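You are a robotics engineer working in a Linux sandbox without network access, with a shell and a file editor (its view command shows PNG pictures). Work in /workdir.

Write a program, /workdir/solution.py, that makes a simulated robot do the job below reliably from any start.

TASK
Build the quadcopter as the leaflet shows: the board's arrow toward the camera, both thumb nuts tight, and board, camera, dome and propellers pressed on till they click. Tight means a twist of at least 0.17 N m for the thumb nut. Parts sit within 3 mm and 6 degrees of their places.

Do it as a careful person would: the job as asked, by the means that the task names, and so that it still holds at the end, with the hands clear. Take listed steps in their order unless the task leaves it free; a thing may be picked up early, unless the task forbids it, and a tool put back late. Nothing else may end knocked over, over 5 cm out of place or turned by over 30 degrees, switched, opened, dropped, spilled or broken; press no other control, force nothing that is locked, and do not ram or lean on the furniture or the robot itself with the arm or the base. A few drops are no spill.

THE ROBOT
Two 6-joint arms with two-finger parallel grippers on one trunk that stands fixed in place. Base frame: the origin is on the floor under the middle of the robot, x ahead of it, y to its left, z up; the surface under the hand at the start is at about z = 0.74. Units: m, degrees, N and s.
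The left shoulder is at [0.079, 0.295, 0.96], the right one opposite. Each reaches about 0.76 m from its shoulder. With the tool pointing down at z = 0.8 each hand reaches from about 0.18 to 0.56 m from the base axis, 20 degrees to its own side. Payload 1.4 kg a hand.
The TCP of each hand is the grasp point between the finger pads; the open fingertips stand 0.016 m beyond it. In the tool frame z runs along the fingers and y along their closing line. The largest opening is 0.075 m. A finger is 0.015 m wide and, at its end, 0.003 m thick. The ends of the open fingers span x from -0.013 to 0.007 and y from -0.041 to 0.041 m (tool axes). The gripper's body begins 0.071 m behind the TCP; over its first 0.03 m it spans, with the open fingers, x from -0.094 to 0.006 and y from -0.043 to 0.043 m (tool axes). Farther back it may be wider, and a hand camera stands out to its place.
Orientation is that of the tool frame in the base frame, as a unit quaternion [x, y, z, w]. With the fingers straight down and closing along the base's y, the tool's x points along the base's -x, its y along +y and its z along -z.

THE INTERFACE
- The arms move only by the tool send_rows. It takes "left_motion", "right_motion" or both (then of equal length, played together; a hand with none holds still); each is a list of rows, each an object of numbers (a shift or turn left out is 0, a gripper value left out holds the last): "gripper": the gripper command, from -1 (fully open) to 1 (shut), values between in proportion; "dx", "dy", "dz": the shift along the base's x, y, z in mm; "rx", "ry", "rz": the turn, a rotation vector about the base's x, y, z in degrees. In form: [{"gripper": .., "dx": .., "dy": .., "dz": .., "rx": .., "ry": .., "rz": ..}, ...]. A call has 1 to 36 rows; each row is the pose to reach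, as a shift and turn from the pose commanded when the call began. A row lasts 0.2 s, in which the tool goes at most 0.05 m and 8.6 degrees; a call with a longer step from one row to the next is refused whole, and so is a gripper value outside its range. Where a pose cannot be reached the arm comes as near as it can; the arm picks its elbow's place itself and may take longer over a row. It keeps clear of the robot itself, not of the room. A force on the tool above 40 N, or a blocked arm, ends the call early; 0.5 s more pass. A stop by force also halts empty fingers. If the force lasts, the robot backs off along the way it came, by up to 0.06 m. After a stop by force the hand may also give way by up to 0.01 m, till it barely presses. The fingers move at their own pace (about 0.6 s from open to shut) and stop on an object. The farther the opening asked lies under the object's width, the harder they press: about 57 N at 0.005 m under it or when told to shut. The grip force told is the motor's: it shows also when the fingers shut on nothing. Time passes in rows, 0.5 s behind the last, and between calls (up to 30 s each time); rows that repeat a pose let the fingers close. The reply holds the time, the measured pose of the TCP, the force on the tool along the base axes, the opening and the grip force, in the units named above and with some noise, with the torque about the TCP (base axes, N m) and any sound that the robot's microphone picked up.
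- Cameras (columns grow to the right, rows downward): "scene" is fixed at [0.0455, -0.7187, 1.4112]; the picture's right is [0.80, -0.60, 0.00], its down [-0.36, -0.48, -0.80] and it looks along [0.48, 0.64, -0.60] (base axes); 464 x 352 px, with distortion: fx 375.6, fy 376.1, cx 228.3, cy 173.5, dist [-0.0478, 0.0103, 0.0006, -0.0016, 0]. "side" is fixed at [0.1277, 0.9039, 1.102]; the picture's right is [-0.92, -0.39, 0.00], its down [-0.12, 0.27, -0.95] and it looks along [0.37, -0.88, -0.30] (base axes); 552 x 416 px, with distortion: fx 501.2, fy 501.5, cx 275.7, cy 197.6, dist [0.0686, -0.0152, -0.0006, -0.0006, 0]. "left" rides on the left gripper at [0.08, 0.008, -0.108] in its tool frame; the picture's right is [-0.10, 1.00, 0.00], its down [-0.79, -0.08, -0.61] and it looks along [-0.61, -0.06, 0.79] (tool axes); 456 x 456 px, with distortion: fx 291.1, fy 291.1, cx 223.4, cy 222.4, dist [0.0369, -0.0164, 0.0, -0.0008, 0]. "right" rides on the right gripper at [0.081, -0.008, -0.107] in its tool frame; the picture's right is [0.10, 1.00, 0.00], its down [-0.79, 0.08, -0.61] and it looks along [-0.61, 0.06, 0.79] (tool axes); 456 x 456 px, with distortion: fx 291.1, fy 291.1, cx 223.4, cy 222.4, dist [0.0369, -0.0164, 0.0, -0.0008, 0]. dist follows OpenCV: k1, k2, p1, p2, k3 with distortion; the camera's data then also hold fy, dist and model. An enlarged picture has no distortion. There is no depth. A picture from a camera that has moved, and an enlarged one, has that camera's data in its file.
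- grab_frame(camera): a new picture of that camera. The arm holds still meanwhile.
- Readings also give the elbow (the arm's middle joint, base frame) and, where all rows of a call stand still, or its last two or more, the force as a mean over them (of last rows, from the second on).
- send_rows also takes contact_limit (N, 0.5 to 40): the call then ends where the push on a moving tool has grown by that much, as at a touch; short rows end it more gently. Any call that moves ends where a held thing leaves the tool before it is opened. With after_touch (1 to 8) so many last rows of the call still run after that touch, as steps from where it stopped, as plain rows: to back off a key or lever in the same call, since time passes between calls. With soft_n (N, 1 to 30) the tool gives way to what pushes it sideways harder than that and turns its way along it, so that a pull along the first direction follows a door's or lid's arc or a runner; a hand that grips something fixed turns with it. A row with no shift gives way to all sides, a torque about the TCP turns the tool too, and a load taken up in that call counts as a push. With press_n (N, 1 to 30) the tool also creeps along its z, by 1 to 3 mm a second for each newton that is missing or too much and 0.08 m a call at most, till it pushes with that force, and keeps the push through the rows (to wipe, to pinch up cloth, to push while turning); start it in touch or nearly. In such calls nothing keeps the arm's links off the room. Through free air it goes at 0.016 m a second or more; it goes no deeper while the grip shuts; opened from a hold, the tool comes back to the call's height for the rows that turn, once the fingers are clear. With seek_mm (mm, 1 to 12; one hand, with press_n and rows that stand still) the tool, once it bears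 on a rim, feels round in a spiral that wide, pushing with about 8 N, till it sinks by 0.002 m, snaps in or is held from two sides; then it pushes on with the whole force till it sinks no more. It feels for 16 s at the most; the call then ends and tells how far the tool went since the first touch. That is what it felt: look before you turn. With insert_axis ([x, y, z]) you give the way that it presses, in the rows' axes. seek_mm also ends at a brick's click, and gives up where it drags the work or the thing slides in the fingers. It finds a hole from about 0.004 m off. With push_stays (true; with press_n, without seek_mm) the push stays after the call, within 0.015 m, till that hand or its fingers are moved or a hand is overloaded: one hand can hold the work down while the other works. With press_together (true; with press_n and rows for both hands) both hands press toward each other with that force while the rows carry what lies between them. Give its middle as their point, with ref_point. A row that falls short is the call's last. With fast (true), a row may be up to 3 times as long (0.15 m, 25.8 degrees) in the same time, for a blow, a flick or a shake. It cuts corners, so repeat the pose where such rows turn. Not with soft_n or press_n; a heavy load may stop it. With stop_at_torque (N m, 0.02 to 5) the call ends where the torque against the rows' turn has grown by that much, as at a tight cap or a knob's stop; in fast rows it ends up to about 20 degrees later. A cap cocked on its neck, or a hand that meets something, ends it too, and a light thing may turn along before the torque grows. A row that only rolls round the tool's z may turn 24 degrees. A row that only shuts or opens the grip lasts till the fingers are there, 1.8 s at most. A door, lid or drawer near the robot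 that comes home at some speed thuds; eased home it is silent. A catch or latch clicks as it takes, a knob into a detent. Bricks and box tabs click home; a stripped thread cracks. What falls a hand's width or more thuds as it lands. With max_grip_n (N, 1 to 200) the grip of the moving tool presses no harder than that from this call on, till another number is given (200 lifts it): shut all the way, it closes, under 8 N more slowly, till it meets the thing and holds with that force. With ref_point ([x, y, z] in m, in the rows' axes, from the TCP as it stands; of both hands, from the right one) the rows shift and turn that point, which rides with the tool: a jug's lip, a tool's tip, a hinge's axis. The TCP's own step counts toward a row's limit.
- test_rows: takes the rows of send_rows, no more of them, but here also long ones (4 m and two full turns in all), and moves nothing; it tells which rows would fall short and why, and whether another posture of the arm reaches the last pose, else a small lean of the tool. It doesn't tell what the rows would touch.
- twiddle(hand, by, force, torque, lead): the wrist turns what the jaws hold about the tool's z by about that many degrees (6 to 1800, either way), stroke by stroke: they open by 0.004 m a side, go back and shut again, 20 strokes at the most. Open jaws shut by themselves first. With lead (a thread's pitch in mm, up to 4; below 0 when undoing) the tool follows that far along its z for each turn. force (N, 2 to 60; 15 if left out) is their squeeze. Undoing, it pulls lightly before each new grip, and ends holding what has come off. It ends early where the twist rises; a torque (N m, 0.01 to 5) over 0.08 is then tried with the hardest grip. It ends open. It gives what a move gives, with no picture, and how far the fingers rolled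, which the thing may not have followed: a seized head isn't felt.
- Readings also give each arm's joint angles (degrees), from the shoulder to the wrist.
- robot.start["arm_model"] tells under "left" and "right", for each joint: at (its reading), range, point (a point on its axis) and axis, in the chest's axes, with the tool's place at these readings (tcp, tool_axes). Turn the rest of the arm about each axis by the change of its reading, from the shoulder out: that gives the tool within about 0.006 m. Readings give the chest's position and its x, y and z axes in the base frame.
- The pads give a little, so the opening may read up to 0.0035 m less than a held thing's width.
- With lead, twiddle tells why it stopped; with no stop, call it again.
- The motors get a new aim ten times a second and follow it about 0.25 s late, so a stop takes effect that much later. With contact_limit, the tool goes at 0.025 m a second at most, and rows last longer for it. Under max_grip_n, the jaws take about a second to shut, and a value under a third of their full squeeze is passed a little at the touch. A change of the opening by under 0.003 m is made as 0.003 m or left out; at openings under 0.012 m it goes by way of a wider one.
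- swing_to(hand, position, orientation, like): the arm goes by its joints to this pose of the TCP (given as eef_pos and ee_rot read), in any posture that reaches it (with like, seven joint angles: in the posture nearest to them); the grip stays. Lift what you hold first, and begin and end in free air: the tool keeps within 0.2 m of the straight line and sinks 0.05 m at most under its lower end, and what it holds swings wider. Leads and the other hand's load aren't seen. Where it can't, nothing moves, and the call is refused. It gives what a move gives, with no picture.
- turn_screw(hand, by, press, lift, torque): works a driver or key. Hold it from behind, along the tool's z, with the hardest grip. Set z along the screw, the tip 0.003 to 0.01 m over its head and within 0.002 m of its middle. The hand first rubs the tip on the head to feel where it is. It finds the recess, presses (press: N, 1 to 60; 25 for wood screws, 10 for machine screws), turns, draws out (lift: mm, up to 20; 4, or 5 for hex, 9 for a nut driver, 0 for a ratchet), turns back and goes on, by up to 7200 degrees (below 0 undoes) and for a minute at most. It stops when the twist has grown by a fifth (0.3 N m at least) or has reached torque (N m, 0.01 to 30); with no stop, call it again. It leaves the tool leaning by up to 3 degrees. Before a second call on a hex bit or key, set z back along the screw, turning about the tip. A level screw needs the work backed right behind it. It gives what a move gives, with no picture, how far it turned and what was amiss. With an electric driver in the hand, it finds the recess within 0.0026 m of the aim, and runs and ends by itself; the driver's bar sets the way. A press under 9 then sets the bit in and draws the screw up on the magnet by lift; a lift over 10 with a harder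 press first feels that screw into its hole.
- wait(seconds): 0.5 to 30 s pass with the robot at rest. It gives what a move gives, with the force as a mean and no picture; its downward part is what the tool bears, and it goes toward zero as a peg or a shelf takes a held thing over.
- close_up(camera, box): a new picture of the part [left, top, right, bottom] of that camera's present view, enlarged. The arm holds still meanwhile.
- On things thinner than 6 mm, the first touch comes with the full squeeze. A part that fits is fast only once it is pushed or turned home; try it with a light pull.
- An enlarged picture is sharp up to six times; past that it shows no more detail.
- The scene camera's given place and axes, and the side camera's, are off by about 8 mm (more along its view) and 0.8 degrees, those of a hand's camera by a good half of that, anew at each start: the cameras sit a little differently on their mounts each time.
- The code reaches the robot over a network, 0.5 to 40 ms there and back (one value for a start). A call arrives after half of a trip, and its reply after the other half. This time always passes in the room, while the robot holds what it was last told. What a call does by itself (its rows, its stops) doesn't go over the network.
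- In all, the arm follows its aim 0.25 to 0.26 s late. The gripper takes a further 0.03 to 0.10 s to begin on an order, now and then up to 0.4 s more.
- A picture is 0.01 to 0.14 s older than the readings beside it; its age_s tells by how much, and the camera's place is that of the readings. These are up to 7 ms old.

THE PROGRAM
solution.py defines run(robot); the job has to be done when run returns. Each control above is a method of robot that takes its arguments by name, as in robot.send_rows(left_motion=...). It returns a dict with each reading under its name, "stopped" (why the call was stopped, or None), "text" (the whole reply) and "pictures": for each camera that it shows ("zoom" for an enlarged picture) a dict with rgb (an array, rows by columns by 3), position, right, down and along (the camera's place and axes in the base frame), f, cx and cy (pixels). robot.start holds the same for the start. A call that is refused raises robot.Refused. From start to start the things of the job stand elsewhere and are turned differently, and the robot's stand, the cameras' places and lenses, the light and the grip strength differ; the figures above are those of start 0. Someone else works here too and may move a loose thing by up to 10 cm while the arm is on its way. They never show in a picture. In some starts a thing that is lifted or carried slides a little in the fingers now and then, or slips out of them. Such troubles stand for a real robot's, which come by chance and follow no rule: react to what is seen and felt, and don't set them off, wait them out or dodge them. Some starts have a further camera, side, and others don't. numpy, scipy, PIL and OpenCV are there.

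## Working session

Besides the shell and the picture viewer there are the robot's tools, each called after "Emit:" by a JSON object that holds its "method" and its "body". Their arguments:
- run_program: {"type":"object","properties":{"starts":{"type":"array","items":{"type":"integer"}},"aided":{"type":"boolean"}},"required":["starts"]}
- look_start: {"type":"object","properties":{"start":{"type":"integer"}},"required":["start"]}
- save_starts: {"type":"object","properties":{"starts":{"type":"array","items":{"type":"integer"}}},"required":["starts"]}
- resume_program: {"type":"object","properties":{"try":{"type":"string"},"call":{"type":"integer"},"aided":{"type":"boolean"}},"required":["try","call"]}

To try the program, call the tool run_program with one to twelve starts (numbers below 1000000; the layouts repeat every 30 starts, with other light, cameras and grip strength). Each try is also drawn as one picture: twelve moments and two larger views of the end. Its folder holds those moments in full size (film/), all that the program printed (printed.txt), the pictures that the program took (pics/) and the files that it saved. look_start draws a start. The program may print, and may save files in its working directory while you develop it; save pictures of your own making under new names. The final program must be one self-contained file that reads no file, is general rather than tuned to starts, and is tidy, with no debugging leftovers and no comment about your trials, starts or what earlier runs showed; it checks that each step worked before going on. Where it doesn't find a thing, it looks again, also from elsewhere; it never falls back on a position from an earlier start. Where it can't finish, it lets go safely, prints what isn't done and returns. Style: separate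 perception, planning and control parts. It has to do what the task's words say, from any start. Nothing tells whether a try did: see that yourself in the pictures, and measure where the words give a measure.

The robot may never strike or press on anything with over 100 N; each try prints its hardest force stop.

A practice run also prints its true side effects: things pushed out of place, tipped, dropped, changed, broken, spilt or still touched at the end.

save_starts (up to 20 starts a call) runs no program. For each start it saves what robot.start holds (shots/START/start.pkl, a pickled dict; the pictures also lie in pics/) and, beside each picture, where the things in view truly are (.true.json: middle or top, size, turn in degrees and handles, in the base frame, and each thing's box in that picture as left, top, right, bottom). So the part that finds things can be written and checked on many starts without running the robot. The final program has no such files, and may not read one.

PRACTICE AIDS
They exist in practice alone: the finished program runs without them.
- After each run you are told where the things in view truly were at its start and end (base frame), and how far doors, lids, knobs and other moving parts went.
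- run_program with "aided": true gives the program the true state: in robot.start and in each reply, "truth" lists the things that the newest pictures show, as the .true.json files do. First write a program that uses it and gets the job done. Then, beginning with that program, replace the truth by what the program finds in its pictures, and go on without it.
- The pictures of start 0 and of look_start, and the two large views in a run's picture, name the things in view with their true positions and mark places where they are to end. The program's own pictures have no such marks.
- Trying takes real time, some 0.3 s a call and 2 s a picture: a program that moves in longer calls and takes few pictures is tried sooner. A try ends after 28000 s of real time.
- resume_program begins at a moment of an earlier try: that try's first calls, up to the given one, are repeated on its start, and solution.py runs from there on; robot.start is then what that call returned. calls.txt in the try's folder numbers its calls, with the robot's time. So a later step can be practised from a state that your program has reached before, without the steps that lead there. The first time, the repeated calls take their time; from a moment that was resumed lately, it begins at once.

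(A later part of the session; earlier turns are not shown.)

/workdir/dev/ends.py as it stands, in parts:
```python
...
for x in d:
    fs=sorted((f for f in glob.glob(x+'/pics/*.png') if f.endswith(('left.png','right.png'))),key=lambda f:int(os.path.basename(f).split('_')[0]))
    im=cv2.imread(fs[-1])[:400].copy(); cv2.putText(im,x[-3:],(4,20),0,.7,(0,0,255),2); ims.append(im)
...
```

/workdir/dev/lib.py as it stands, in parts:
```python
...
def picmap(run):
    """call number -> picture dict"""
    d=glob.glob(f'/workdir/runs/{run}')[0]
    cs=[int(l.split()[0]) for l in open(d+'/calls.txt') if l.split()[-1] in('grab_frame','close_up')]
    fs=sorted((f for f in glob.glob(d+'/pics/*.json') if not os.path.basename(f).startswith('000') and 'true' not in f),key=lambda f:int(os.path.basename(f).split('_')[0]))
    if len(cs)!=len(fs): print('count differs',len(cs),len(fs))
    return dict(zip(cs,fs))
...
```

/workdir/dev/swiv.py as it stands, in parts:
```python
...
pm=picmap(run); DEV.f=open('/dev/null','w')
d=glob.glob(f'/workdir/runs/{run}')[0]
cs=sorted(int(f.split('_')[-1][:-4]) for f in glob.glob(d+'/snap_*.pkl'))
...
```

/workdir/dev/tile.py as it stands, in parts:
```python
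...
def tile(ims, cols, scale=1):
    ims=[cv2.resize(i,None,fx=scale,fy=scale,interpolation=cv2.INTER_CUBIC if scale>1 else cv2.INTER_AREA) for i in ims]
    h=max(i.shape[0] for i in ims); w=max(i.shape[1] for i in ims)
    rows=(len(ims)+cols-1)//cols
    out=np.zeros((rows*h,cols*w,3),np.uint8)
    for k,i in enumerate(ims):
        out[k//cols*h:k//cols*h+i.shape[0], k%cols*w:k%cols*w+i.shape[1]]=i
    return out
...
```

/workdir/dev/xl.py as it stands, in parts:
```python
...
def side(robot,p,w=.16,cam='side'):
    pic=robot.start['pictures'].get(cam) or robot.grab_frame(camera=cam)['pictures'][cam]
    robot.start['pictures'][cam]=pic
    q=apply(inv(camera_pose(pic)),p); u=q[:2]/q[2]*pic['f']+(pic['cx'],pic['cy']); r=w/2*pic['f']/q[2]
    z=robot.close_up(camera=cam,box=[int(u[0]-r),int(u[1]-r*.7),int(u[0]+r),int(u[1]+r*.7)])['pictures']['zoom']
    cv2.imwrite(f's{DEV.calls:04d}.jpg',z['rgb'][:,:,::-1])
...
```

```bash
cd /workdir && cat src/g_scene.py
```

```text
# ======================================================================================
# Perception: finding and following the parts
# ======================================================================================

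HUES = ('red', 'orange', 'yellow', 'green', 'teal', 'blue', 'purple')
# What gives a part away: the pixels' class, their middle on the part and their radius (mm), and their least area (cm²).
TELLTALES = {'grey hub': ('dark', (0, 0, 10), 65, 45), 'black plate': ('dark', (0, 0, 8), 45, 25),
             'teal battery': ('teal', (0, 0, 25), 40, 7), 'red arm': ('red', (-20, 0, 18), 55, 6),
             'white arm': ('dark', (0, 0, 33), 16, 0.4), 'yellow guard': ('yellow', (16, 0, 10), 55, 3),
             'blue prop': ('blue', (0, 0, 7), 50, 2.5), 'orange prop': ('orange', (0, 0, 7), 50, 2.5),
             'green board': ('green', (0, 0, 10), 22, 2.5), 'red camera': ('red', (0, 0, 18), 15, 1.3),
             'purple nut': ('purple', (0, 0, 18), 14, 1), 'white dome': ('faint', (0, 0, 8), 26, 0.8)}
WHITE_BODY = ('faint', (-25, 0, 15), 50, 1.5)
# The map of the table: its cells' size and their middles, with rows along x and columns along y.
CELL = 4 * MM
GRID = np.stack(np.meshgrid(np.arange(0.1, 0.86, CELL), np.arange(-0.76, 0.76, CELL), [TABLE], indexing='ij'),
                axis=-1)[:, :, 0].astype(np.float32)
# The share of a model's edges that must show in a picture: to find a part, to follow one, and to do so with more signs.
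FOUND, FOLLOWED, FAINT = 0.62, 0.5, 0.38
# The parts whose outline is much the same after a quarter turn.
SQUARISH = ('hub', 'board', 'camera')
# The parts that have no play on the hub once they are fastened.
FIRM = ('camera', 'board', 'nut', 'dome')


def white_of(rgb):
    """The table top's colour, from a picture that is mostly of the table."""
    pixels = rgb[:300:3, ::3].reshape(-1, 3).astype(float)
    brightness = pixels.sum(axis=1)
    return np.median(pixels[brightness > np.percentile(brightness, 75)], axis=0)


def colour_masks(view):
    """Which pixels have each of the kit's hues, are dark, or look like the table: with faint edges, or plain."""
    features = view.smooth(0.8)
    chroma = np.linalg.norm(features[..., 1:], axis=2) / (features[..., 0] + 0.08)
    hues = unit((np.array([COLOURS[hue] for hue in HUES]) @ TO_FEATURE.T)[:, 1:])
    nearest = np.argmax(features[..., 1:] @ hues.T, axis=2)
    masks = {hue: (nearest == k) & (chroma > 0.55) for k, hue in enumerate(HUES)}
    masks['dark'] = (chroma <= 0.55) & (features[..., 0] < 0.5)
    masks['table'] = (chroma < 0.16) & (features[..., 0] > 0.55)
    steepness = np.hypot(*(cv2.Sobel(view.smooth(1.2)[..., 0], cv2.CV_32F, a, 1 - a) / 8 for a in (0, 1)))
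    masks['faint'] = (steepness > 0.014) & (cv2.erode(masks['table'].astype(np.uint8), np.ones((3, 3))) > 0)
    masks['plain'] = masks['table'] & (cv2.dilate((steepness > 0.018).astype(np.uint8), disc(4)) == 0)
    return masks


def disc(radius):
    return cv2.getStructuringElement(cv2.MORPH_ELLIPSE, (2 * radius + 1,) * 2)


def silhouette(view, bodies, grow=0):
    mask = np.zeros(view.size[::-1], np.uint8)
    for model, T in bodies:
        pixels = np.clip(view.pixels(apply(T, model.corners)), -5000, 5000).round().astype(np.int32)
        for hull in model.hulls(pixels):
            cv2.fillConvexPoly(mask, cv2.convexHull(hull), 1)
    return cv2.dilate(mask, disc(grow)) > 0


def frame_of(view, model, T):
    """The corners of the pixel box round a model."""
    pixels = view.pixels(apply(T, model.corners))
    return pixels.min(axis=0), pixels.max(axis=0)


def colour_match(view, model, T, others):
    """The share of a model's visible surface that has about the colour it should have, and the share in view."""
    low, high = frame_of(view, model, T)
    xs, ys = (np.linspace(a, b, 28) for a, b in zip(low, high))
    pixels = np.stack(np.meshgrid(xs, ys), axis=-1).reshape(-1, 2)
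    own = np.isfinite(model.cast(T, view.rays(pixels))[0])
    pixels = pixels[own & view.holds(pixels)]
    _, body, expected, _ = cast_all([(model, T), *others], view.rays(pixels))
    if np.sum(body == 0) < 5:
        return 0.0, 0.0
    column, row = pixels[body == 0].round().astype(int).T
    found, expected = view.smooth(0.8)[row, column], expected[body == 0]
    tints = [f[:, 1:] / (f[:, :1] + 0.15) for f in (found, expected)]
    alike = np.linalg.norm(tints[0] - tints[1], axis=1) < 0.25 + 0.5 * np.linalg.norm(tints[1], axis=1)
    ratio = (found[:, 0] + 0.1) / (expected[:, 0] + 0.1)
    return float(np.mean(alike & (ratio > 0.5) & (ratio < 1.9))), float(len(found) / own.sum())


def convincing(view, model, others, fit, second):
    """Whether a fit shows its model: by its edges alone, or else by its colours and a second fit that agrees."""
    return fit.score > FOLLOWED or (fit.score > FAINT and length((second.T - fit.T)[:3, 3]) < 1.5 * MM
                                    and colour_match(view, model, fit.T, others)[0] > 0.5)


def from_above(view, camera, masks, height):
    """Masks of a view laid on the map, as if all that they show were at one height over the table."""
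    seen = apply(inv(camera), GRID + (0, 0, height))
    pixels = np.where((np.linalg.norm(seen, axis=2) < 0.62)[..., None], view.pixels(seen), -9).astype(np.float32)
    return cv2.remap(np.dstack(masks).astype(np.float32), pixels, None, cv2.INTER_LINEAR)


class Scene:
    """Keeps track of the kit's parts through the pictures of the hand cameras."""

    def __init__(self, hands):
        self.hands = hands
        self.parts = [Part(kind, colour) for kind, colour, count in KIT for _ in range(count)]
        self.hub, self.belief = self.parts[0], Belief(hands, self.parts)
        self.glimpses, self.hints, self.bare = [], {str(part): [] for part in self.parts}, None

    def those(self, state=None, kind=None, colour=None):
        return [part for part in self.parts if state in (None, part.state) and kind in (None, part.kind)
                and colour in (None, part.colour)]

    def whole(self, part):
        """The model of a part with all that is mounted on it."""
        return part.model.joined([(p.model, inv(part.T) @ p.T) for p in self.parts if p.rides_on(part)])

    def calibrate(self, hand):
        """Finds the table's colour in a hand's camera, and where that camera truly sits, from the fingers in it."""
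        picture = hand.picture()
        hand.white = white_of(picture['rgb'])
        views = [View(picture, hand.white), View(hand.picture([88, 130, 368, 410]), hand.white)]
        fingers, told, carry = gripper_model(hand.opening), inv(hand.told_mount), adjoint(hand.told_mount)
        T = shift_into_place(views[0], fingers, told, [], 36).T
        fit = refine(views, fingers, T, carry @ spread(4, 0.3) @ carry.T, (), (12, 12, 6, 3), told)
        log('calibrate', hand.name, fit.score, twist_of(told @ inv(fit.T)) / U, hand.white)
        if fit.score > FOUND:
            hand.mount = inv(fit.T)
        return fit.score > FOUND

    def _around(self, hand, view, without=(), riders=False):
        """The gripper and the parts that may show in a view, as models with their poses in the camera."""
        bodies, to_camera = [(gripper_model(hand.opening), inv(hand.mount))], inv(hand.T @ hand.mount)
        bodies += [(gripper_model(other.opening), to_camera @ other.T) for other in self.hands
                   if other is not hand and length(other.T[:3, 3] - hand.T[:3, 3]) < 0.3]
        for part in self.parts:
            left_out = any(part is other or (riders and part.rides_on(other)) for other in without)
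            if part.state != 'unseen' and not left_out and not (part.rides_on(self.hub) and self.hub.state == 'unseen'):
                T = to_camera @ part.T
                low, high = frame_of(view, part.model, T)
                if T[2, 3] > 0.02 and np.all(high > 0) and np.all(low < view.size):
                    bodies.append((part.model, T))
        return bodies

    def _view(self, hand):
        hand.view = View(hand.picture(), hand.white)
        self.belief.note_move(hand)
        return hand.view

    def _zoom(self, hand, model, T, least=0.1):
        """An enlarged view, at least that many metres wide, of a model that is at T in a hand's camera."""
        low, high = (np.clip(corner, 0, hand.view.size) for corner in frame_of(hand.view, model, T))
        side = int(np.clip(max(*(high - low) + 24, least * hand.view.f / T[2, 3]), 76, hand.view.size.min()))
        left, top = np.clip((low + high - side) / 2, 0, hand.view.size - side).astype(int).tolist()
        view = View(hand.picture([left, top, left + side, top + side]), hand.white)
        self.belief.note_move(hand)
        return view

    def look(self, hand):
        """Takes a picture, follows the loose parts in it, and searches it for those that are missing."""
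        view = self._view(hand)
        eye = (hand.T @ hand.mount)[:3, 3]
        loose = sorted(self.those('loose'), key=lambda part: length(part.T[:3, 3] - eye))
        if not any([self._follow(hand, view, part) for part in loose]) and len(loose) > len(self.those('loose')) + 1:
            # When nothing is where it should be, the picture was taken while the arm still swayed.
            for part in loose:
                part.state = 'loose'
            return
        masks = colour_masks(view)
        for kind, colour, _ in KIT:
            for part in self.those('unseen', kind, colour):
                spots = self._seeds(hand, TELLTALES[str(part)], masks, self._around(hand, view))
                if not any(self._try(hand, view, part, spot) for spot in spots):
                    break
            if not self.those('unseen', kind, colour):
                self.hints[f'{colour} {kind}'].clear()
        if self.bare is None:
            self.glimpses.append((hand, hand.angles, masks['plain']))
        show(self, hand, view, 'look')

    def inspect(self, hand, part):
        """Looks closely at a loose or mounted part; true if it is about where it was thought to be."""
        view = self._zoom(hand, self.whole(part), self.belief.expect(hand, part)[0])
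        found = self._follow(hand, view, part)
        if found:
            self._check_heading(hand, view, part)
        show(self, hand, view, 'inspect')
        return found

    def _check_heading(self, hand, view, part):
        """Tests a loose, squarish part at its other quarter turns in an enlarged view, and keeps the best."""
        if part.kind in SQUARISH and part.state == 'loose':
            T, others = self.belief.expect(hand, part)[0], self._around(hand, view, [part], riders=True)
            scores = [refine([view], self.whole(part), T @ place(yaw=yaw), spread(1, 2), others, (8, 5, 3)).score
                      for yaw in (0, 90, 180, 270)]
            log('heading', part, np.array(scores))
            if max(scores) > scores[0] + 0.04:
                part.local = part.local @ place(yaw=90 * np.argmax(scores))

    def _follow(self, hand, view, part):
        """Fits a part near its expected place, and tells whether it is there; None if too little of that is in view.

        A part that is clearly not there counts as unseen again.
        """
        model, (T, covariance) = self.whole(part), self.belief.expect(hand, part)
        low, high = frame_of(view, model, T)
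        if T[2, 3] < 0.02 or length(T[:3, 3]) > 0.6 or np.any(high < 0) or np.any(low > view.size):
            return None
        others, scale = self._around(hand, view, [part], riders=True), view.f / T[2, 3]
        share = colour_match(view, model, T, others)[1]
        if share < 0.2 and len(Outline(view, model, T, others)) < 100:
            return None
        reach = 3 * math.sqrt(np.linalg.eigvalsh(covariance[:3, :3])[-1]) * scale
        start = shift_into_place(view, model, T, others, reach).T if reach > 7 else T
        fit = moved = refine([view], model, start, 2 * covariance, others, (8, 5, 3), T)
        log('follow', hand.name, part, share, reach, fit.score, fit.count, self.belief.surprise(hand, part, fit), twist_of(inv(T) @ fit.T) / U)
        if fit.count < 10:
            return None
        if fit.score < FOUND or self.belief.surprise(hand, part, fit) > 25:
            yaws = (-14, -7, 0, 7, 14) if part.period else (0,)
            start = max((shift_into_place(view, model, T @ place(yaw=yaw), others, reach + 12 * MM * scale)
                         for yaw in yaws), key=lambda trial: trial.score).T
            wider = covariance + spread((10, 10, 0.3), (0.3, 0.3, 10))
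            moved = refine([view], model, start, wider, others, (10, 6, 3), T)
            log('moved?', moved.score, twist_of(inv(T) @ moved.T) / U)
            least = max(FOUND, fit.score + (0.05 if fit.score < FOUND else -0.03))
            if (share > 0.4 or moved.count > 150) and moved.score > least:
                self.belief.doubt(part.root, 10, 10)
                fit = moved
        if convincing(view, model, others, fit, moved) and self.belief.surprise(hand, part, fit) < 40:
            self.belief.update(hand, part, fit)
            return True
        if part.state == 'loose' and share > 0.6 and length(T[:3, 3]) < 0.45:
            log('LOST', part)
            part.state = 'unseen'
        return False

    @staticmethod
    def _seeds(hand, telltale, masks, known):
        """Places on the table where pixels that no known body explains suggest a part, the likeliest first."""
        view, (name, point, radius, least) = hand.view, telltale
        unexplained = ~silhouette(view, known, 5 if name == 'faint' else 3)
        layers = from_above(view, hand.T @ hand.mount, [masks[name] & unexplained, masks['table'] & unexplained,
                                                        unexplained], point[2] * MM)
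        sigma = 0.6 * radius * MM / CELL
        area = cv2.GaussianBlur(layers[..., 0], (0, 0), sigma) * 2 * math.pi * (100 * sigma * CELL) ** 2
        round_about = cv2.blur(layers, (int(2 * (radius + 25) * MM / CELL),) * 2)
        peaks = ((area == cv2.dilate(area, np.ones((int(sigma) * 2 + 1,) * 2))) & (area > least)
                 & (round_about[..., 1] > 0.25 * round_about[..., 2]))
        return GRID[peaks][np.argsort(-area[peaks])] + (0, 0, point[2] * MM)

    def _try(self, hand, view, part, spot):
        """Tests whether a missing part stands at a spot, at any yaw, and confirms that in an enlarged picture."""
        others, camera, model = self._around(hand, view), hand.T @ hand.mount, self.whole(part)
        _, point, radius, _ = TELLTALES[str(part)]
        reach = (0.35 * radius + 9) * MM * view.f / apply(inv(camera), spot)[2]
        starts = (inv(camera) @ place(*spot, yaw) @ pose(None, -np.array(point) * MM)
                  for yaw in np.arange(0, part.period or 1, 15))
        trials = [shift_into_place(view, model, T, others[:1], reach) for T in starts]
        if max(trial.score for trial in trials) < 0.28:
            return False
        last, fits = part.local, []
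        for T in (trial.T for trial in sorted(trials, key=lambda trial: -trial.score * trial.count)[:3]):
            part.local = place(*(camera @ T)[:2, 3], TABLE, yaw_of(camera @ T))
            self.belief.forget(part, 15, 10)
            prior, covariance = self.belief.expect(hand, part)
            fit = refine([view], model, T, covariance, others, (10, 6, 3), prior)
            fits.append((fit, part.local, prior, covariance))
        fit, part.local, prior, covariance = max(fits, key=lambda entry: entry[0].score)
        colour, share = colour_match(view, model, fit.T, others)
        log('try', hand.name, part, (camera @ fit.T)[:3, 3] * 100, yaw_of(camera @ fit.T), max(t.score for t in trials), fit.score, fit.count, colour, share)
        if fit.score > 0.66 and fit.count > 15 and colour > 0.4:
            self.hints[str(part)].append((fit.score * min(fit.count, 100), part.middle))
        if fit.score > 0.56 and colour > 0.4 and share > (0.8 if part.colour == 'white' else 0.55):
            zoom = self._zoom(hand, model, fit.T)
            fit = refine([zoom], model, fit.T, covariance, others, (12, 8, 5, 3), prior)
            log('confirm', part, fit.score, fit.count, colour_match(zoom, model, fit.T, others), self.belief.surprise(hand, part, fit))
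            show(self, hand, zoom, 'confirm', [(model, fit.T)])
            if fit.score > (0.55 if part.kind == 'dome' else FOUND) and self.belief.surprise(hand, part, fit) < 25:
                part.state, part.sought = 'loose', False
                self.belief.update(hand, part, fit)
                self._check_heading(hand, zoom, part)
                return True
        part.local = last
        return False

    def _guesses(self, hand, part):
        """Poses in a hand's camera for a part that was lost: in each lie, on the table or on other things."""
        camera, masks = hand.T @ hand.mount, colour_masks(hand.view)
        for telltale in [TELLTALES[str(part)]] + [WHITE_BODY] * (str(part) == 'white arm'):
            unlike = [other for other in self.parts if telltale[0] in HUES and other.colour != part.colour]
            spots = self._seeds(hand, telltale, masks, self._around(hand, hand.view, unlike))
            nearest = sorted(spots, key=lambda spot: length(spot - part.middle))[:3]
            for spot, lie, height in itertools.product(nearest, part.lies, (0, 0.022, 0.044)):
                point, ray = apply(lie, np.array(telltale[1]) * MM), spot - camera[:3, 3]
                at = spot + ray * (TABLE + height + point[2] - spot[2]) / ray[2]
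                for yaw in range(0, 360 if abs(lie[2, 2]) < 0.5 else part.period or 1, 15):
                    yield inv(camera) @ place(*at, yaw) @ pose(None, -point) @ lie

    def find_askew(self, hand, part):
        """Searches a hand's last view for a lost part that may have fallen over, or onto other things."""
        view, model, others = hand.view, part.model, self._around(hand, hand.view)
        trials = [shift_into_place(view, model, T, others[:1], 0.03 * view.f / T[2, 3])
                  for T in self._guesses(hand, part) if T[2, 3] > 0.05]
        fits = [refine([view], model, trial.T, spread(8, 15), others, (10, 6, 4, 3))
                for trial in sorted(trials, key=lambda trial: -trial.score * trial.count ** 0.5)[:14]]
        fits = [fit for fit in fits if fit.score > FOUND and fit.count > 20
                and min(colour_match(view, model, fit.T, others)) > 0.55]
        log('askew?', part, len(trials), [round(fit.score, 2) for fit in fits])
        if fits:
            best = sorted(fits, key=lambda fit: -fit.score)[:5]
            zoom = self._zoom(hand, model, best[0].T)
            fit = max((refine([zoom], model, fit.T, spread(8, 10), others, (16, 12, 8, 5, 3)) for fit in best),
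                      key=lambda fit: fit.score * min(fit.count, 60))
            T = hand.T @ hand.mount @ fit.T
            log('askew', part, fit.score, fit.count, T[:3, 3] * 100, tilt_of(T), (apply(T, model.corners)[:, 2].min() - TABLE) / MM)
            show(self, hand, zoom, 'askew', [(model, fit.T)])
            if fit.score > 0.66 and fit.count > 40 and -8 * MM < apply(T, model.corners)[:, 2].min() - TABLE < 0.06:
                part.lie_at(T)
                part.sought = False
                self.belief.forget(part, 4, 4)

    def hint(self, part, visited):
        """The likeliest spot, away from those visited, at which a part like this seemed to show; or None."""
        taken = visited + [other.middle for other in self.those(None, part.kind) if other.state != 'unseen']
        hints = [hint for hint in self.hints[str(part)] if all(length((hint[1] - at)[:2]) > 0.035 for at in taken)]
        return max(hints, key=lambda hint: hint[0], default=(0, None))[1]

    def inspect_held(self, hand):
        """Fits the held part in the fingers; false if it should show there and does not."""
        part = hand.held
        model, T, taken = self.whole(part), inv(hand.mount) @ part.local, inv(hand.mount) @ hand.taken
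        view = hand.zoom = self._zoom(hand, model, T, 0.12)
        others = self._around(hand, view, [part], riders=True)
        fit = max((refine([view], model, T, spread((1, 1, 0.3), (1, 1, 3)), others, reaches, taken)
                   for reaches in ((4, 3), (12, 8, 5, 3))), key=lambda f: f.score)
        free = refine([view], model, fit.T, spread(4, 6), others, (12, 8, 5, 3))
        if free.score < FOUND:
            start = shift_into_place(view, model, T, others, 10 * MM * view.f / T[2, 3]).T
            free = max(free, refine([view], model, start, spread(6, 10), others, (24, 16, 10, 5, 3), T),
                       key=lambda f: f.score)
        log('held', part, fit.score, fit.count, twist_of(inv(taken) @ fit.T) / U, 'free', free.score, twist_of(inv(taken) @ free.T) / U)
        if free.score > max(FOLLOWED, fit.score + 0.06):
            fit, hand.taken = free, hand.mount @ free.T
        there = convincing(view, model, others, fit, free)
        if there:
            part.local = hand.mount @ fit.T
        show(self, hand, view, 'held')
        return there or fit.count < 10

    def inspect_target(self, hand, part):
        """Follows what the held part is to go on, in the same picture or else in its own; false if it is missed."""
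        found = self._follow(hand, hand.zoom, part)
        show(self, hand, hand.zoom, 'held')
        if not found:
            self.look(hand)
            found = part.root.state != 'unseen' and self.inspect(hand, part.root) is not False
        return found

    def inspect_arms(self, hand):
        """Measures how the arms stand against the hub and what is firm on it; false if one of them does not show."""
        hub, firm = self.hub, [part for part in self.those('mounted') if part.kind in FIRM]
        core = hub.model.joined([(part.model, part.local) for part in firm])
        self.belief.doubt(hub, 1, 2)
        view = self._zoom(hand, core, self.belief.expect(hand, hub)[0])
        others = self._around(hand, view, [hub, *firm])
        fit = refine([view], core, *self.belief.expect(hand, hub), others, (12, 8, 5, 3))
        log('CORE', hand.name, fit.score, fit.count, twist_of(inv(self.belief.expect(hand, hub)[0]) @ fit.T) / U)
        show(self, hand, view, 'core')
        if fit.score < FAINT or self.belief.surprise(hand, hub, fit) > 40:
            return False
        self.belief.update(hand, hub, fit)
        for arm in self.those('mounted', 'arm'):
            self.belief.forget(arm, 3, 2)
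        return all([self.inspect(hand, arm) for arm in self.those('mounted', 'arm')])

    def misfit(self, hand, part, seat):
        """How a mounted part lies off its seat, as a twist; None if it can't be made out."""
        T = self.belief.expect(hand, part)[0]
        view = self._zoom(hand, part.model, T, 0.12)
        self._follow(hand, view, self.hub)
        T, others = self.belief.expect(hand, part)[0], self._around(hand, view, [part])
        fit = refine([view], part.model, T, spread((0.7, 0.7, 3), (3, 3, 5)), others, (16, 10, 5, 3))
        off = twist_of(inv(self.belief.expect(hand, part.parent)[0] @ seat) @ fit.T)
        log('misfit', part, fit.score, fit.count, off / U)
        show(self, hand, view, 'seat')
        return off if fit.score > FOLLOWED else None

    def map_table(self):
        """Finds the cells of the map with plain table top or a part in them, and with nothing else above."""
        votes, own = np.zeros((3, *GRID.shape[:2])), np.zeros(GRID.shape[:2], np.uint8)
        for hand, angles, plain in self.glimpses:
            camera = hand.gauge.truly(angles)[0] @ hand.mount
            bodies = [(part.model, inv(camera) @ part.T) for part in self.those('loose')]
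            bodies = [(gripper_model(WIDE), inv(hand.mount))] + [(model, T) for model, T in bodies if T[2, 3] > 0.1]
            vote = np.where(plain, 1, -1) * ~silhouette(hand.view, bodies, 9)
            votes += [from_above(hand.view, camera, [vote], height) for height in (0, 0.02, 0.04)]
        for part in self.those('loose'):
            cells = np.rint((apply(part.T, part.model.corners) - GRID[0, 0])[:, 1::-1] / CELL).astype(np.int32)
            cv2.fillConvexPoly(own, cv2.convexHull(cells), 1)
        bare = (votes[0] > 0.3) & np.all(votes > -0.3, axis=0) | cv2.dilate(own, disc(5)) & (votes[0] > -0.3) | own
        _, labels, stats, _ = cv2.connectedComponentsWithStats(1 - cv2.morphologyEx(bare, cv2.MORPH_CLOSE, disc(2)))
        bare = ((labels == 0) | (stats[labels, cv2.CC_STAT_AREA] < 60)).astype(np.uint8)
        _, labels, stats, _ = cv2.connectedComponentsWithStats(cv2.morphologyEx(bare, cv2.MORPH_OPEN, disc(6)))
        self.bare = labels == 1 + np.argmax(stats[1:, cv2.CC_STAT_AREA])
```

```bash
cd /workdir && cat dev/tile.py; cat > dev/sheet.py <<'EOF'
import sys,glob,os,cv2,numpy as np
# sheet.py RUN a b [step] [kind] [size]
run,a,b=sys.argv[1],int(sys.argv[2]),int(sys.argv[3]); step=int(sys.argv[4]) if len(sys.argv)>4 else 1
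kind=sys.argv[5] if len(sys.argv)>5 else ''; S=int(sys.argv[6]) if len(sys.argv)>6 else 256
d=glob.glob(f'/workdir/runs/{run}')[0]
L=[l.split() for l in open(d+'/calls.txt')]
cs=[(int(l[0]),l[1]) for l in L if l[-1] in('grab_frame','close_up')]
fs=sorted((f for f in glob.glob(d+'/pics/*.png') if not os.path.basename(f).startswith('000')),key=lambda f:int(os.path.basename(f).split('_')[0]))
print(len(cs),len(fs))
sel=[(c,f) for c,f in zip(cs,fs) if a<=c[0]<=b and (kind in ('','all') or any(k in f for k in kind.split(',')))][::step]
n=max(1,1536//S); sel=sel[:n*n]
im=np.zeros((S*((len(sel)+n-1)//n),S*n,3),np.uint8)
for k,(c,f) in enumerate(sel):
    p=cv2.resize(cv2.imread(f),(S,S),interpolation=cv2.INTER_AREA)[::-1,::-1].copy()
    cv2.putText(p,f"{c[0]} {c[1]} {os.path.basename(f).split('_')[1][0]}",(3,14),0,.45,(0,255,255))
    im[k//n*S:k//n*S+S,k%n*S:k%n*S+S]=p
cv2.imwrite('/workdir/v/sheet.png',im)
EOF
python3 dev/sheet.py 063_start261 90 260 2
```

```text
import sys, cv2, numpy as np
def tile(ims, cols, scale=1):
    ims=[cv2.resize(i,None,fx=scale,fy=scale,interpolation=cv2.INTER_CUBIC if scale>1 else cv2.INTER_AREA) for i in ims]
    h=max(i.shape[0] for i in ims); w=max(i.shape[1] for i in ims)
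    rows=(len(ims)+cols-1)//cols
    out=np.zeros((rows*h,cols*w,3),np.uint8)
    for k,i in enumerate(ims):
        out[k//cols*h:k//cols*h+i.shape[0], k%cols*w:k%cols*w+i.shape[1]]=i
    return out
if __name__=='__main__':
    out,cols,scale=sys.argv[1],int(sys.argv[2]),float(sys.argv[3])
    cv2.imwrite(out,tile([cv2.imread(f) for f in sys.argv[4:]],cols,scale))
1409 1409
```

View /workdir/v/sheet.png

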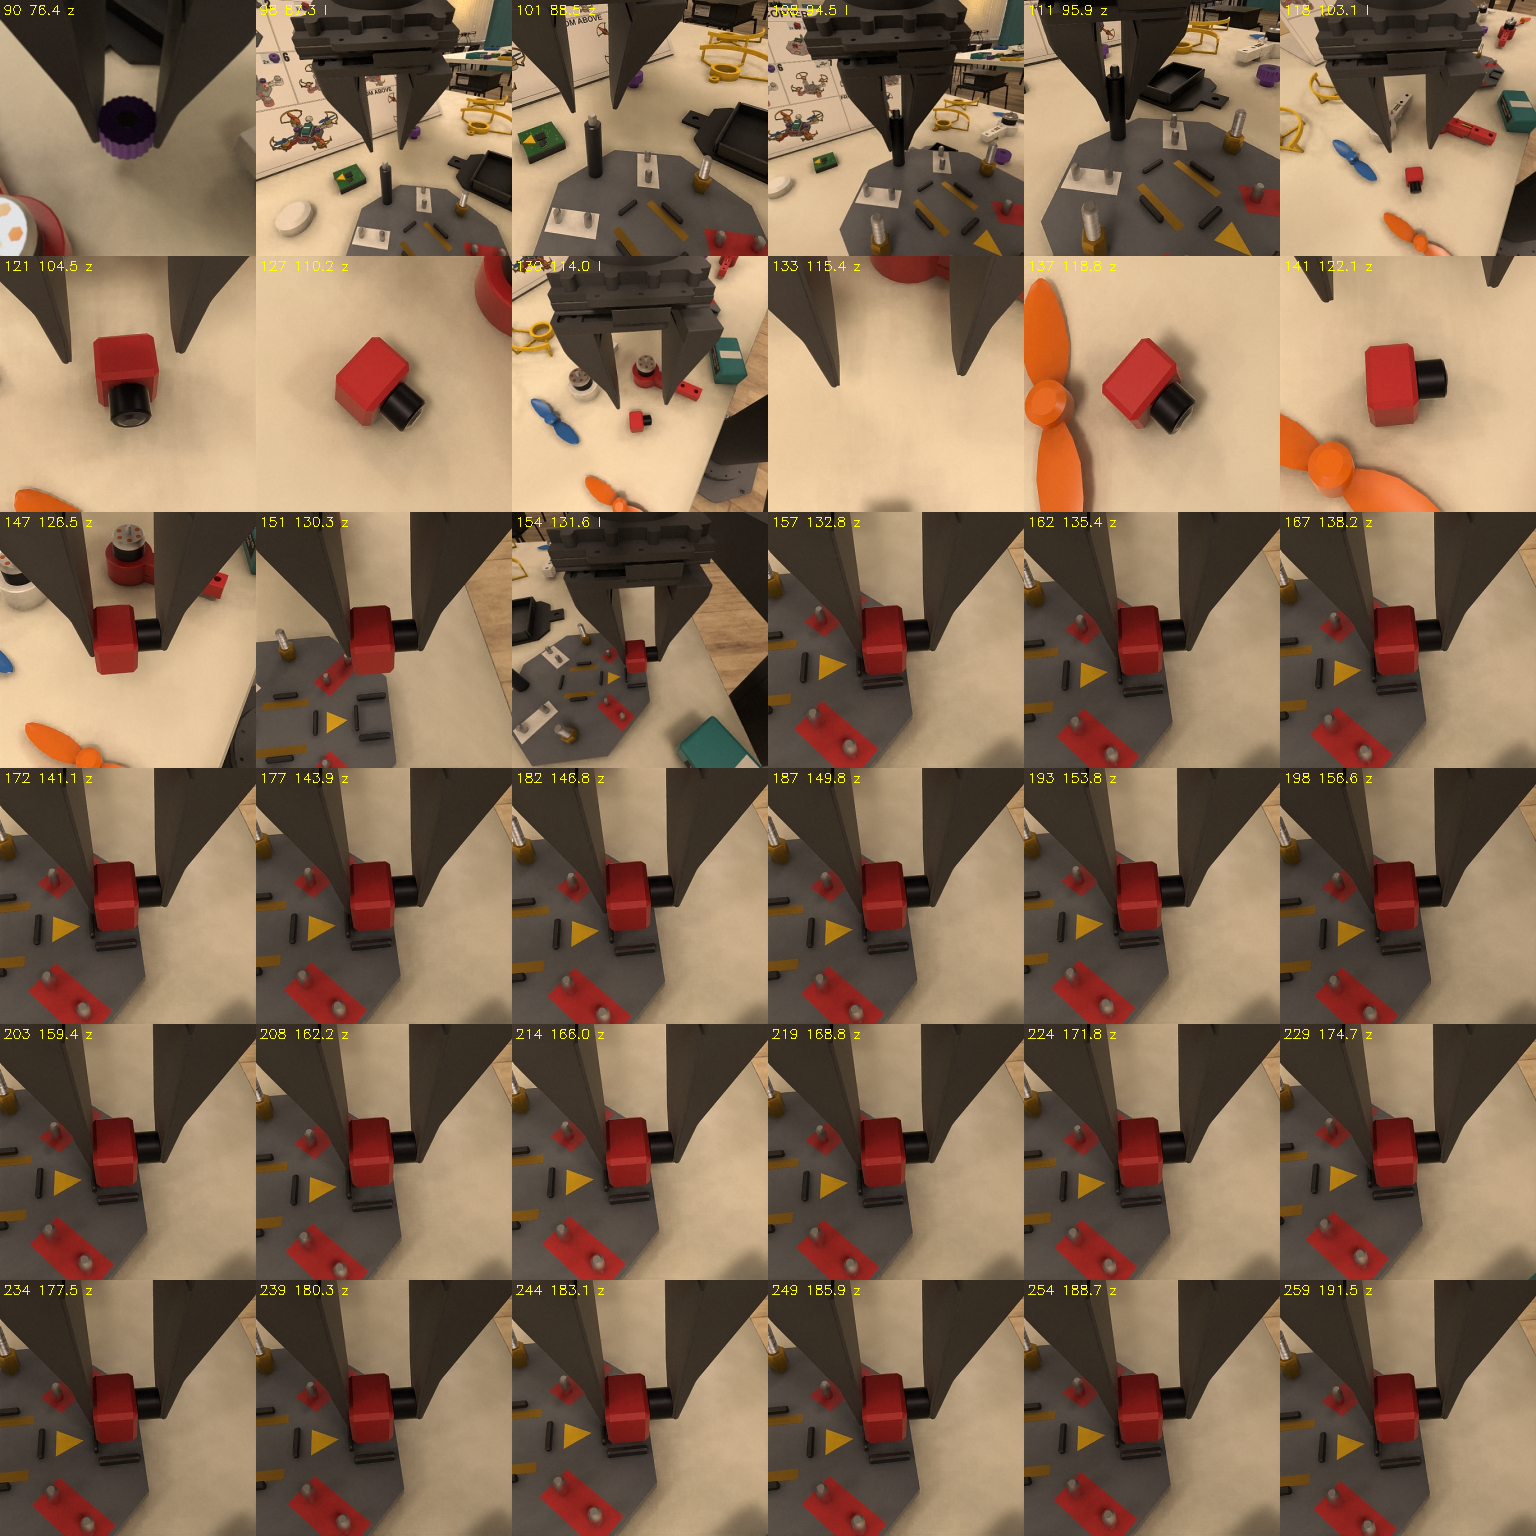

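```bash
cd /workdir && cat > /tmp/c1.py <<'EOF'
exec(open('/workdir/dev/lib.py').read())
pm=picmap('063_start261')
print([ (c,os.path.basename(f)) for c,f in pm.items() if 112<c<150])
ims=[cv2.imread(pm[c][:-4]+'png')[::-1,::-1] for c in pm if 118<c<148 and 'zoom' in pm[c]]
cv2.imwrite('v/a.png',tile(ims,4,.8))
EOF
python3 /tmp/c1.py; sed -n 1,200p src/f_belief.py
```

```text
[(115, '133_left.json'), (118, '136_left.json'), (119, '137_zoom.json'), (121, '139_zoom.json'), (126, '145_left.json'), (127, '146_zoom.json'), (128, '147_zoom.json'), (130, '150_left.json'), (131, '151_zoom.json'), (133, '153_zoom.json'), (136, '156_left.json'), (137, '157_zoom.json'), (140, '161_left.json'), (141, '162_zoom.json'), (143, '164_zoom.json'), (147, '168_zoom.json')]
# ======================================================================================
# Perception: what is believed about the parts and the arms
# ======================================================================================

SOLIDS = {'hub': hub_solids, 'camera': camera_solids, 'board': board_solids, 'arm': arm_solids, 'plate': plate_solids,
          'nut': nut_solids, 'guard': guard_solids, 'prop': prop_solids, 'battery': battery_solids, 'dome': dome_solids}
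KIT = [('hub', 'grey', 1), ('plate', 'black', 1), ('battery', 'teal', 1), ('arm', 'red', 2), ('arm', 'white', 2),
       ('guard', 'yellow', 4), ('prop', 'blue', 2), ('prop', 'orange', 2), ('board', 'green', 1), ('camera', 'red', 1),
       ('nut', 'purple', 2), ('dome', 'white', 1)]
# The turn after which a part looks the same again; 0 for round ones.
PERIODS = {'plate': 180, 'battery': 180, 'prop': 180, 'nut': 0, 'dome': 0}


def lies_of(model, period):
    """The ways in which a model may lie at z = 0: upright, on a side that does not leave it too high, upside down."""
    sides = {0: [rx(90)], 180: [rx(90), ry(90)]}.get(period, [rx(90), rx(-90), ry(90), ry(-90)])
    turns = [np.eye(3), *[R for R in sides if np.ptp(model.corners @ R[2]) < 0.045], rx(180)]
    return [pose(R, (0, 0, -(model.corners @ R[2]).min())) for R in turns]


class Part:
    """A piece of the kit. It is 'unseen', 'loose' on the table, 'held' by a hand, or 'mounted' on another part."""

    def __init__(self, kind, colour):
        self.kind, self.colour, self.period = kind, colour, PERIODS.get(kind, 360)
        self.model = Model(SOLIDS[kind](colour))
        self.lies = lies_of(self.model, self.period)
        self.state, self.parent, self.local, self.sought = 'unseen', None, None, False

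    def __str__(self):
        return f'{self.colour} {self.kind}'

    @property
    def T(self):
        return self.local if self.parent is None else self.parent.T @ self.local

    @property
    def middle(self):
        return apply(self.T, (self.model.corners.min(axis=0) + self.model.corners.max(axis=0)) / 2)

    @property
    def root(self):
        return self.parent.root if isinstance(self.parent, Part) else self

    @property
    def askew(self):
        """Whether it is loose, but does not stand upright on the table."""
        return self.state == 'loose' and (tilt_of(self.local) > 1 or self.local[2, 3] > TABLE + 1 * MM)

    @property
    def fallen(self):
        return self.state == 'loose' and tilt_of(self.local) > 20

    def lie_at(self, T):
        """Notes where it lies loose; if that is nearly upright on the table, it is taken to be so exactly."""
        upright = tilt_of(T) < 5 and T[2, 3] < TABLE + 5 * MM
        self.state, self.parent, self.local = 'loose', None, place(*T[:2, 3], TABLE, yaw_of(T)) if upright else T

    def rides_on(self, other):
        return self.parent is other or (isinstance(self.parent, Part) and self.parent.rides_on(other))


class Belief:
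    """A Kalman filter over both arms' errors and over each part's shift and turn on what carries it.

    A part that lies askew has more freedom than that, and is simply taken to be where it was last seen.
    """

    def __init__(self, hands, parts):
        sizes = [len(Gauge.DOUBT)] * len(hands) + [3] * len(parts)
        ends = np.cumsum(sizes)
        self.span = {thing: np.arange(end - size, end) for thing, size, end in zip([*hands, *parts], sizes, ends)}
        self.P = np.diag(np.r_[np.tile(Gauge.DOUBT, len(hands)), np.zeros(3 * len(parts))] ** 2)
        self.last = {hand: hand.angles for hand in hands}

    def forget(self, part, shift_mm, turn_deg):
        """Drops what is known of a part's place, but for the given doubt."""
        self.P[self.span[part], :] = self.P[:, self.span[part]] = 0
        self.doubt(part, shift_mm, turn_deg)

    def doubt(self, part, shift_mm, turn_deg):
        span = self.span[part]
        self.P[span, span] += np.array([shift_mm * MM, shift_mm * MM, turn_deg * DEG]) ** 2

    def note_move(self, hand):
        """Lets the passing part of an arm's error fade as its joints move."""
        travel = length(hand.angles - self.last[hand])
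        if travel > 0.05:
            kept, play = 0.85 * math.exp(-travel / 20), self.span[hand][Gauge.PLAY]
            hand.gauge.error[Gauge.PLAY] *= kept
            self.P[play, :] *= kept
            self.P[:, play] *= kept
            self.P[play, play] += (1 - kept ** 2) * Gauge.DOUBT[Gauge.PLAY] ** 2
            self.P[self.span[hand], self.span[hand]] += (0.01 * Gauge.DOUBT) ** 2 * min(1.0, travel / 30)
            self.last[hand] = hand.angles

    def _slopes(self, hand, part):
        """A part's pose in a hand's camera, and its twist there for each entry of the state."""
        tool, arm = hand.gauge.truly(hand.angles)
        T, slopes, link = part.T, np.zeros((6, len(self.P))), part
        slopes[:, self.span[hand]] = -adjoint(inv(T) @ tool) @ arm
        while link is not None:
            slopes[:, self.span[link]] = adjoint(inv(T) @ link.T @ pose(link.local[:3, :3].T))[:, [0, 1, 5]]
            link = link.parent
        return inv(tool @ hand.mount) @ T, slopes

    def expect(self, hand, part):
        """Where a hand's camera should see a part, and the covariance of that."""
        T, slopes = self._slopes(hand, part)
        return T, slopes @ self.P @ slopes.T + (spread(2, 3) if part.askew else spread(0.3, 0.3))

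    def _weigh(self, hand, part, fit):
        T, slopes = self._slopes(hand, part)
        covariance = np.linalg.inv(fit.information + np.linalg.inv(spread(100, 60)))
        miss = twist_of(inv(T) @ fit.T) + covariance @ fit.pull
        noise = 4 * covariance + spread(0.25, (0.4, 0.4, 0.3 if part.period else 180))
        return miss, slopes, slopes @ self.P @ slopes.T + noise + spread(2, 3) * part.askew

    def surprise(self, hand, part, fit):
        """The squared Mahalanobis distance of a fit from what was expected."""
        miss, _, total = self._weigh(hand, part, fit)
        return float(miss @ np.linalg.solve(total, miss))

    def update(self, hand, part, fit):
        if part.askew:
            part.lie_at(hand.T @ hand.mount @ fit.T)
            self.forget(part, 2, 3)
            return
        miss, slopes, total = self._weigh(hand, part, fit)
        total = total * max(1.0, miss @ np.linalg.solve(total, miss) / 12)
        gain = np.linalg.solve(total, slopes @ self.P).T
        step, shrink = gain @ miss, gain @ slopes @ self.P
        self.P -= (shrink + shrink.T) / 2
        for thing, span in self.span.items():
            if not isinstance(thing, Part):
                thing.gauge.error += step[span]
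            elif thing.state in ('loose', 'mounted'):
                dx, dy, yaw = step[span]
                thing.local = pose(turn([0, 0, yaw]) @ thing.local[:3, :3], thing.local[:3, 3] + (dx, dy, 0))
```

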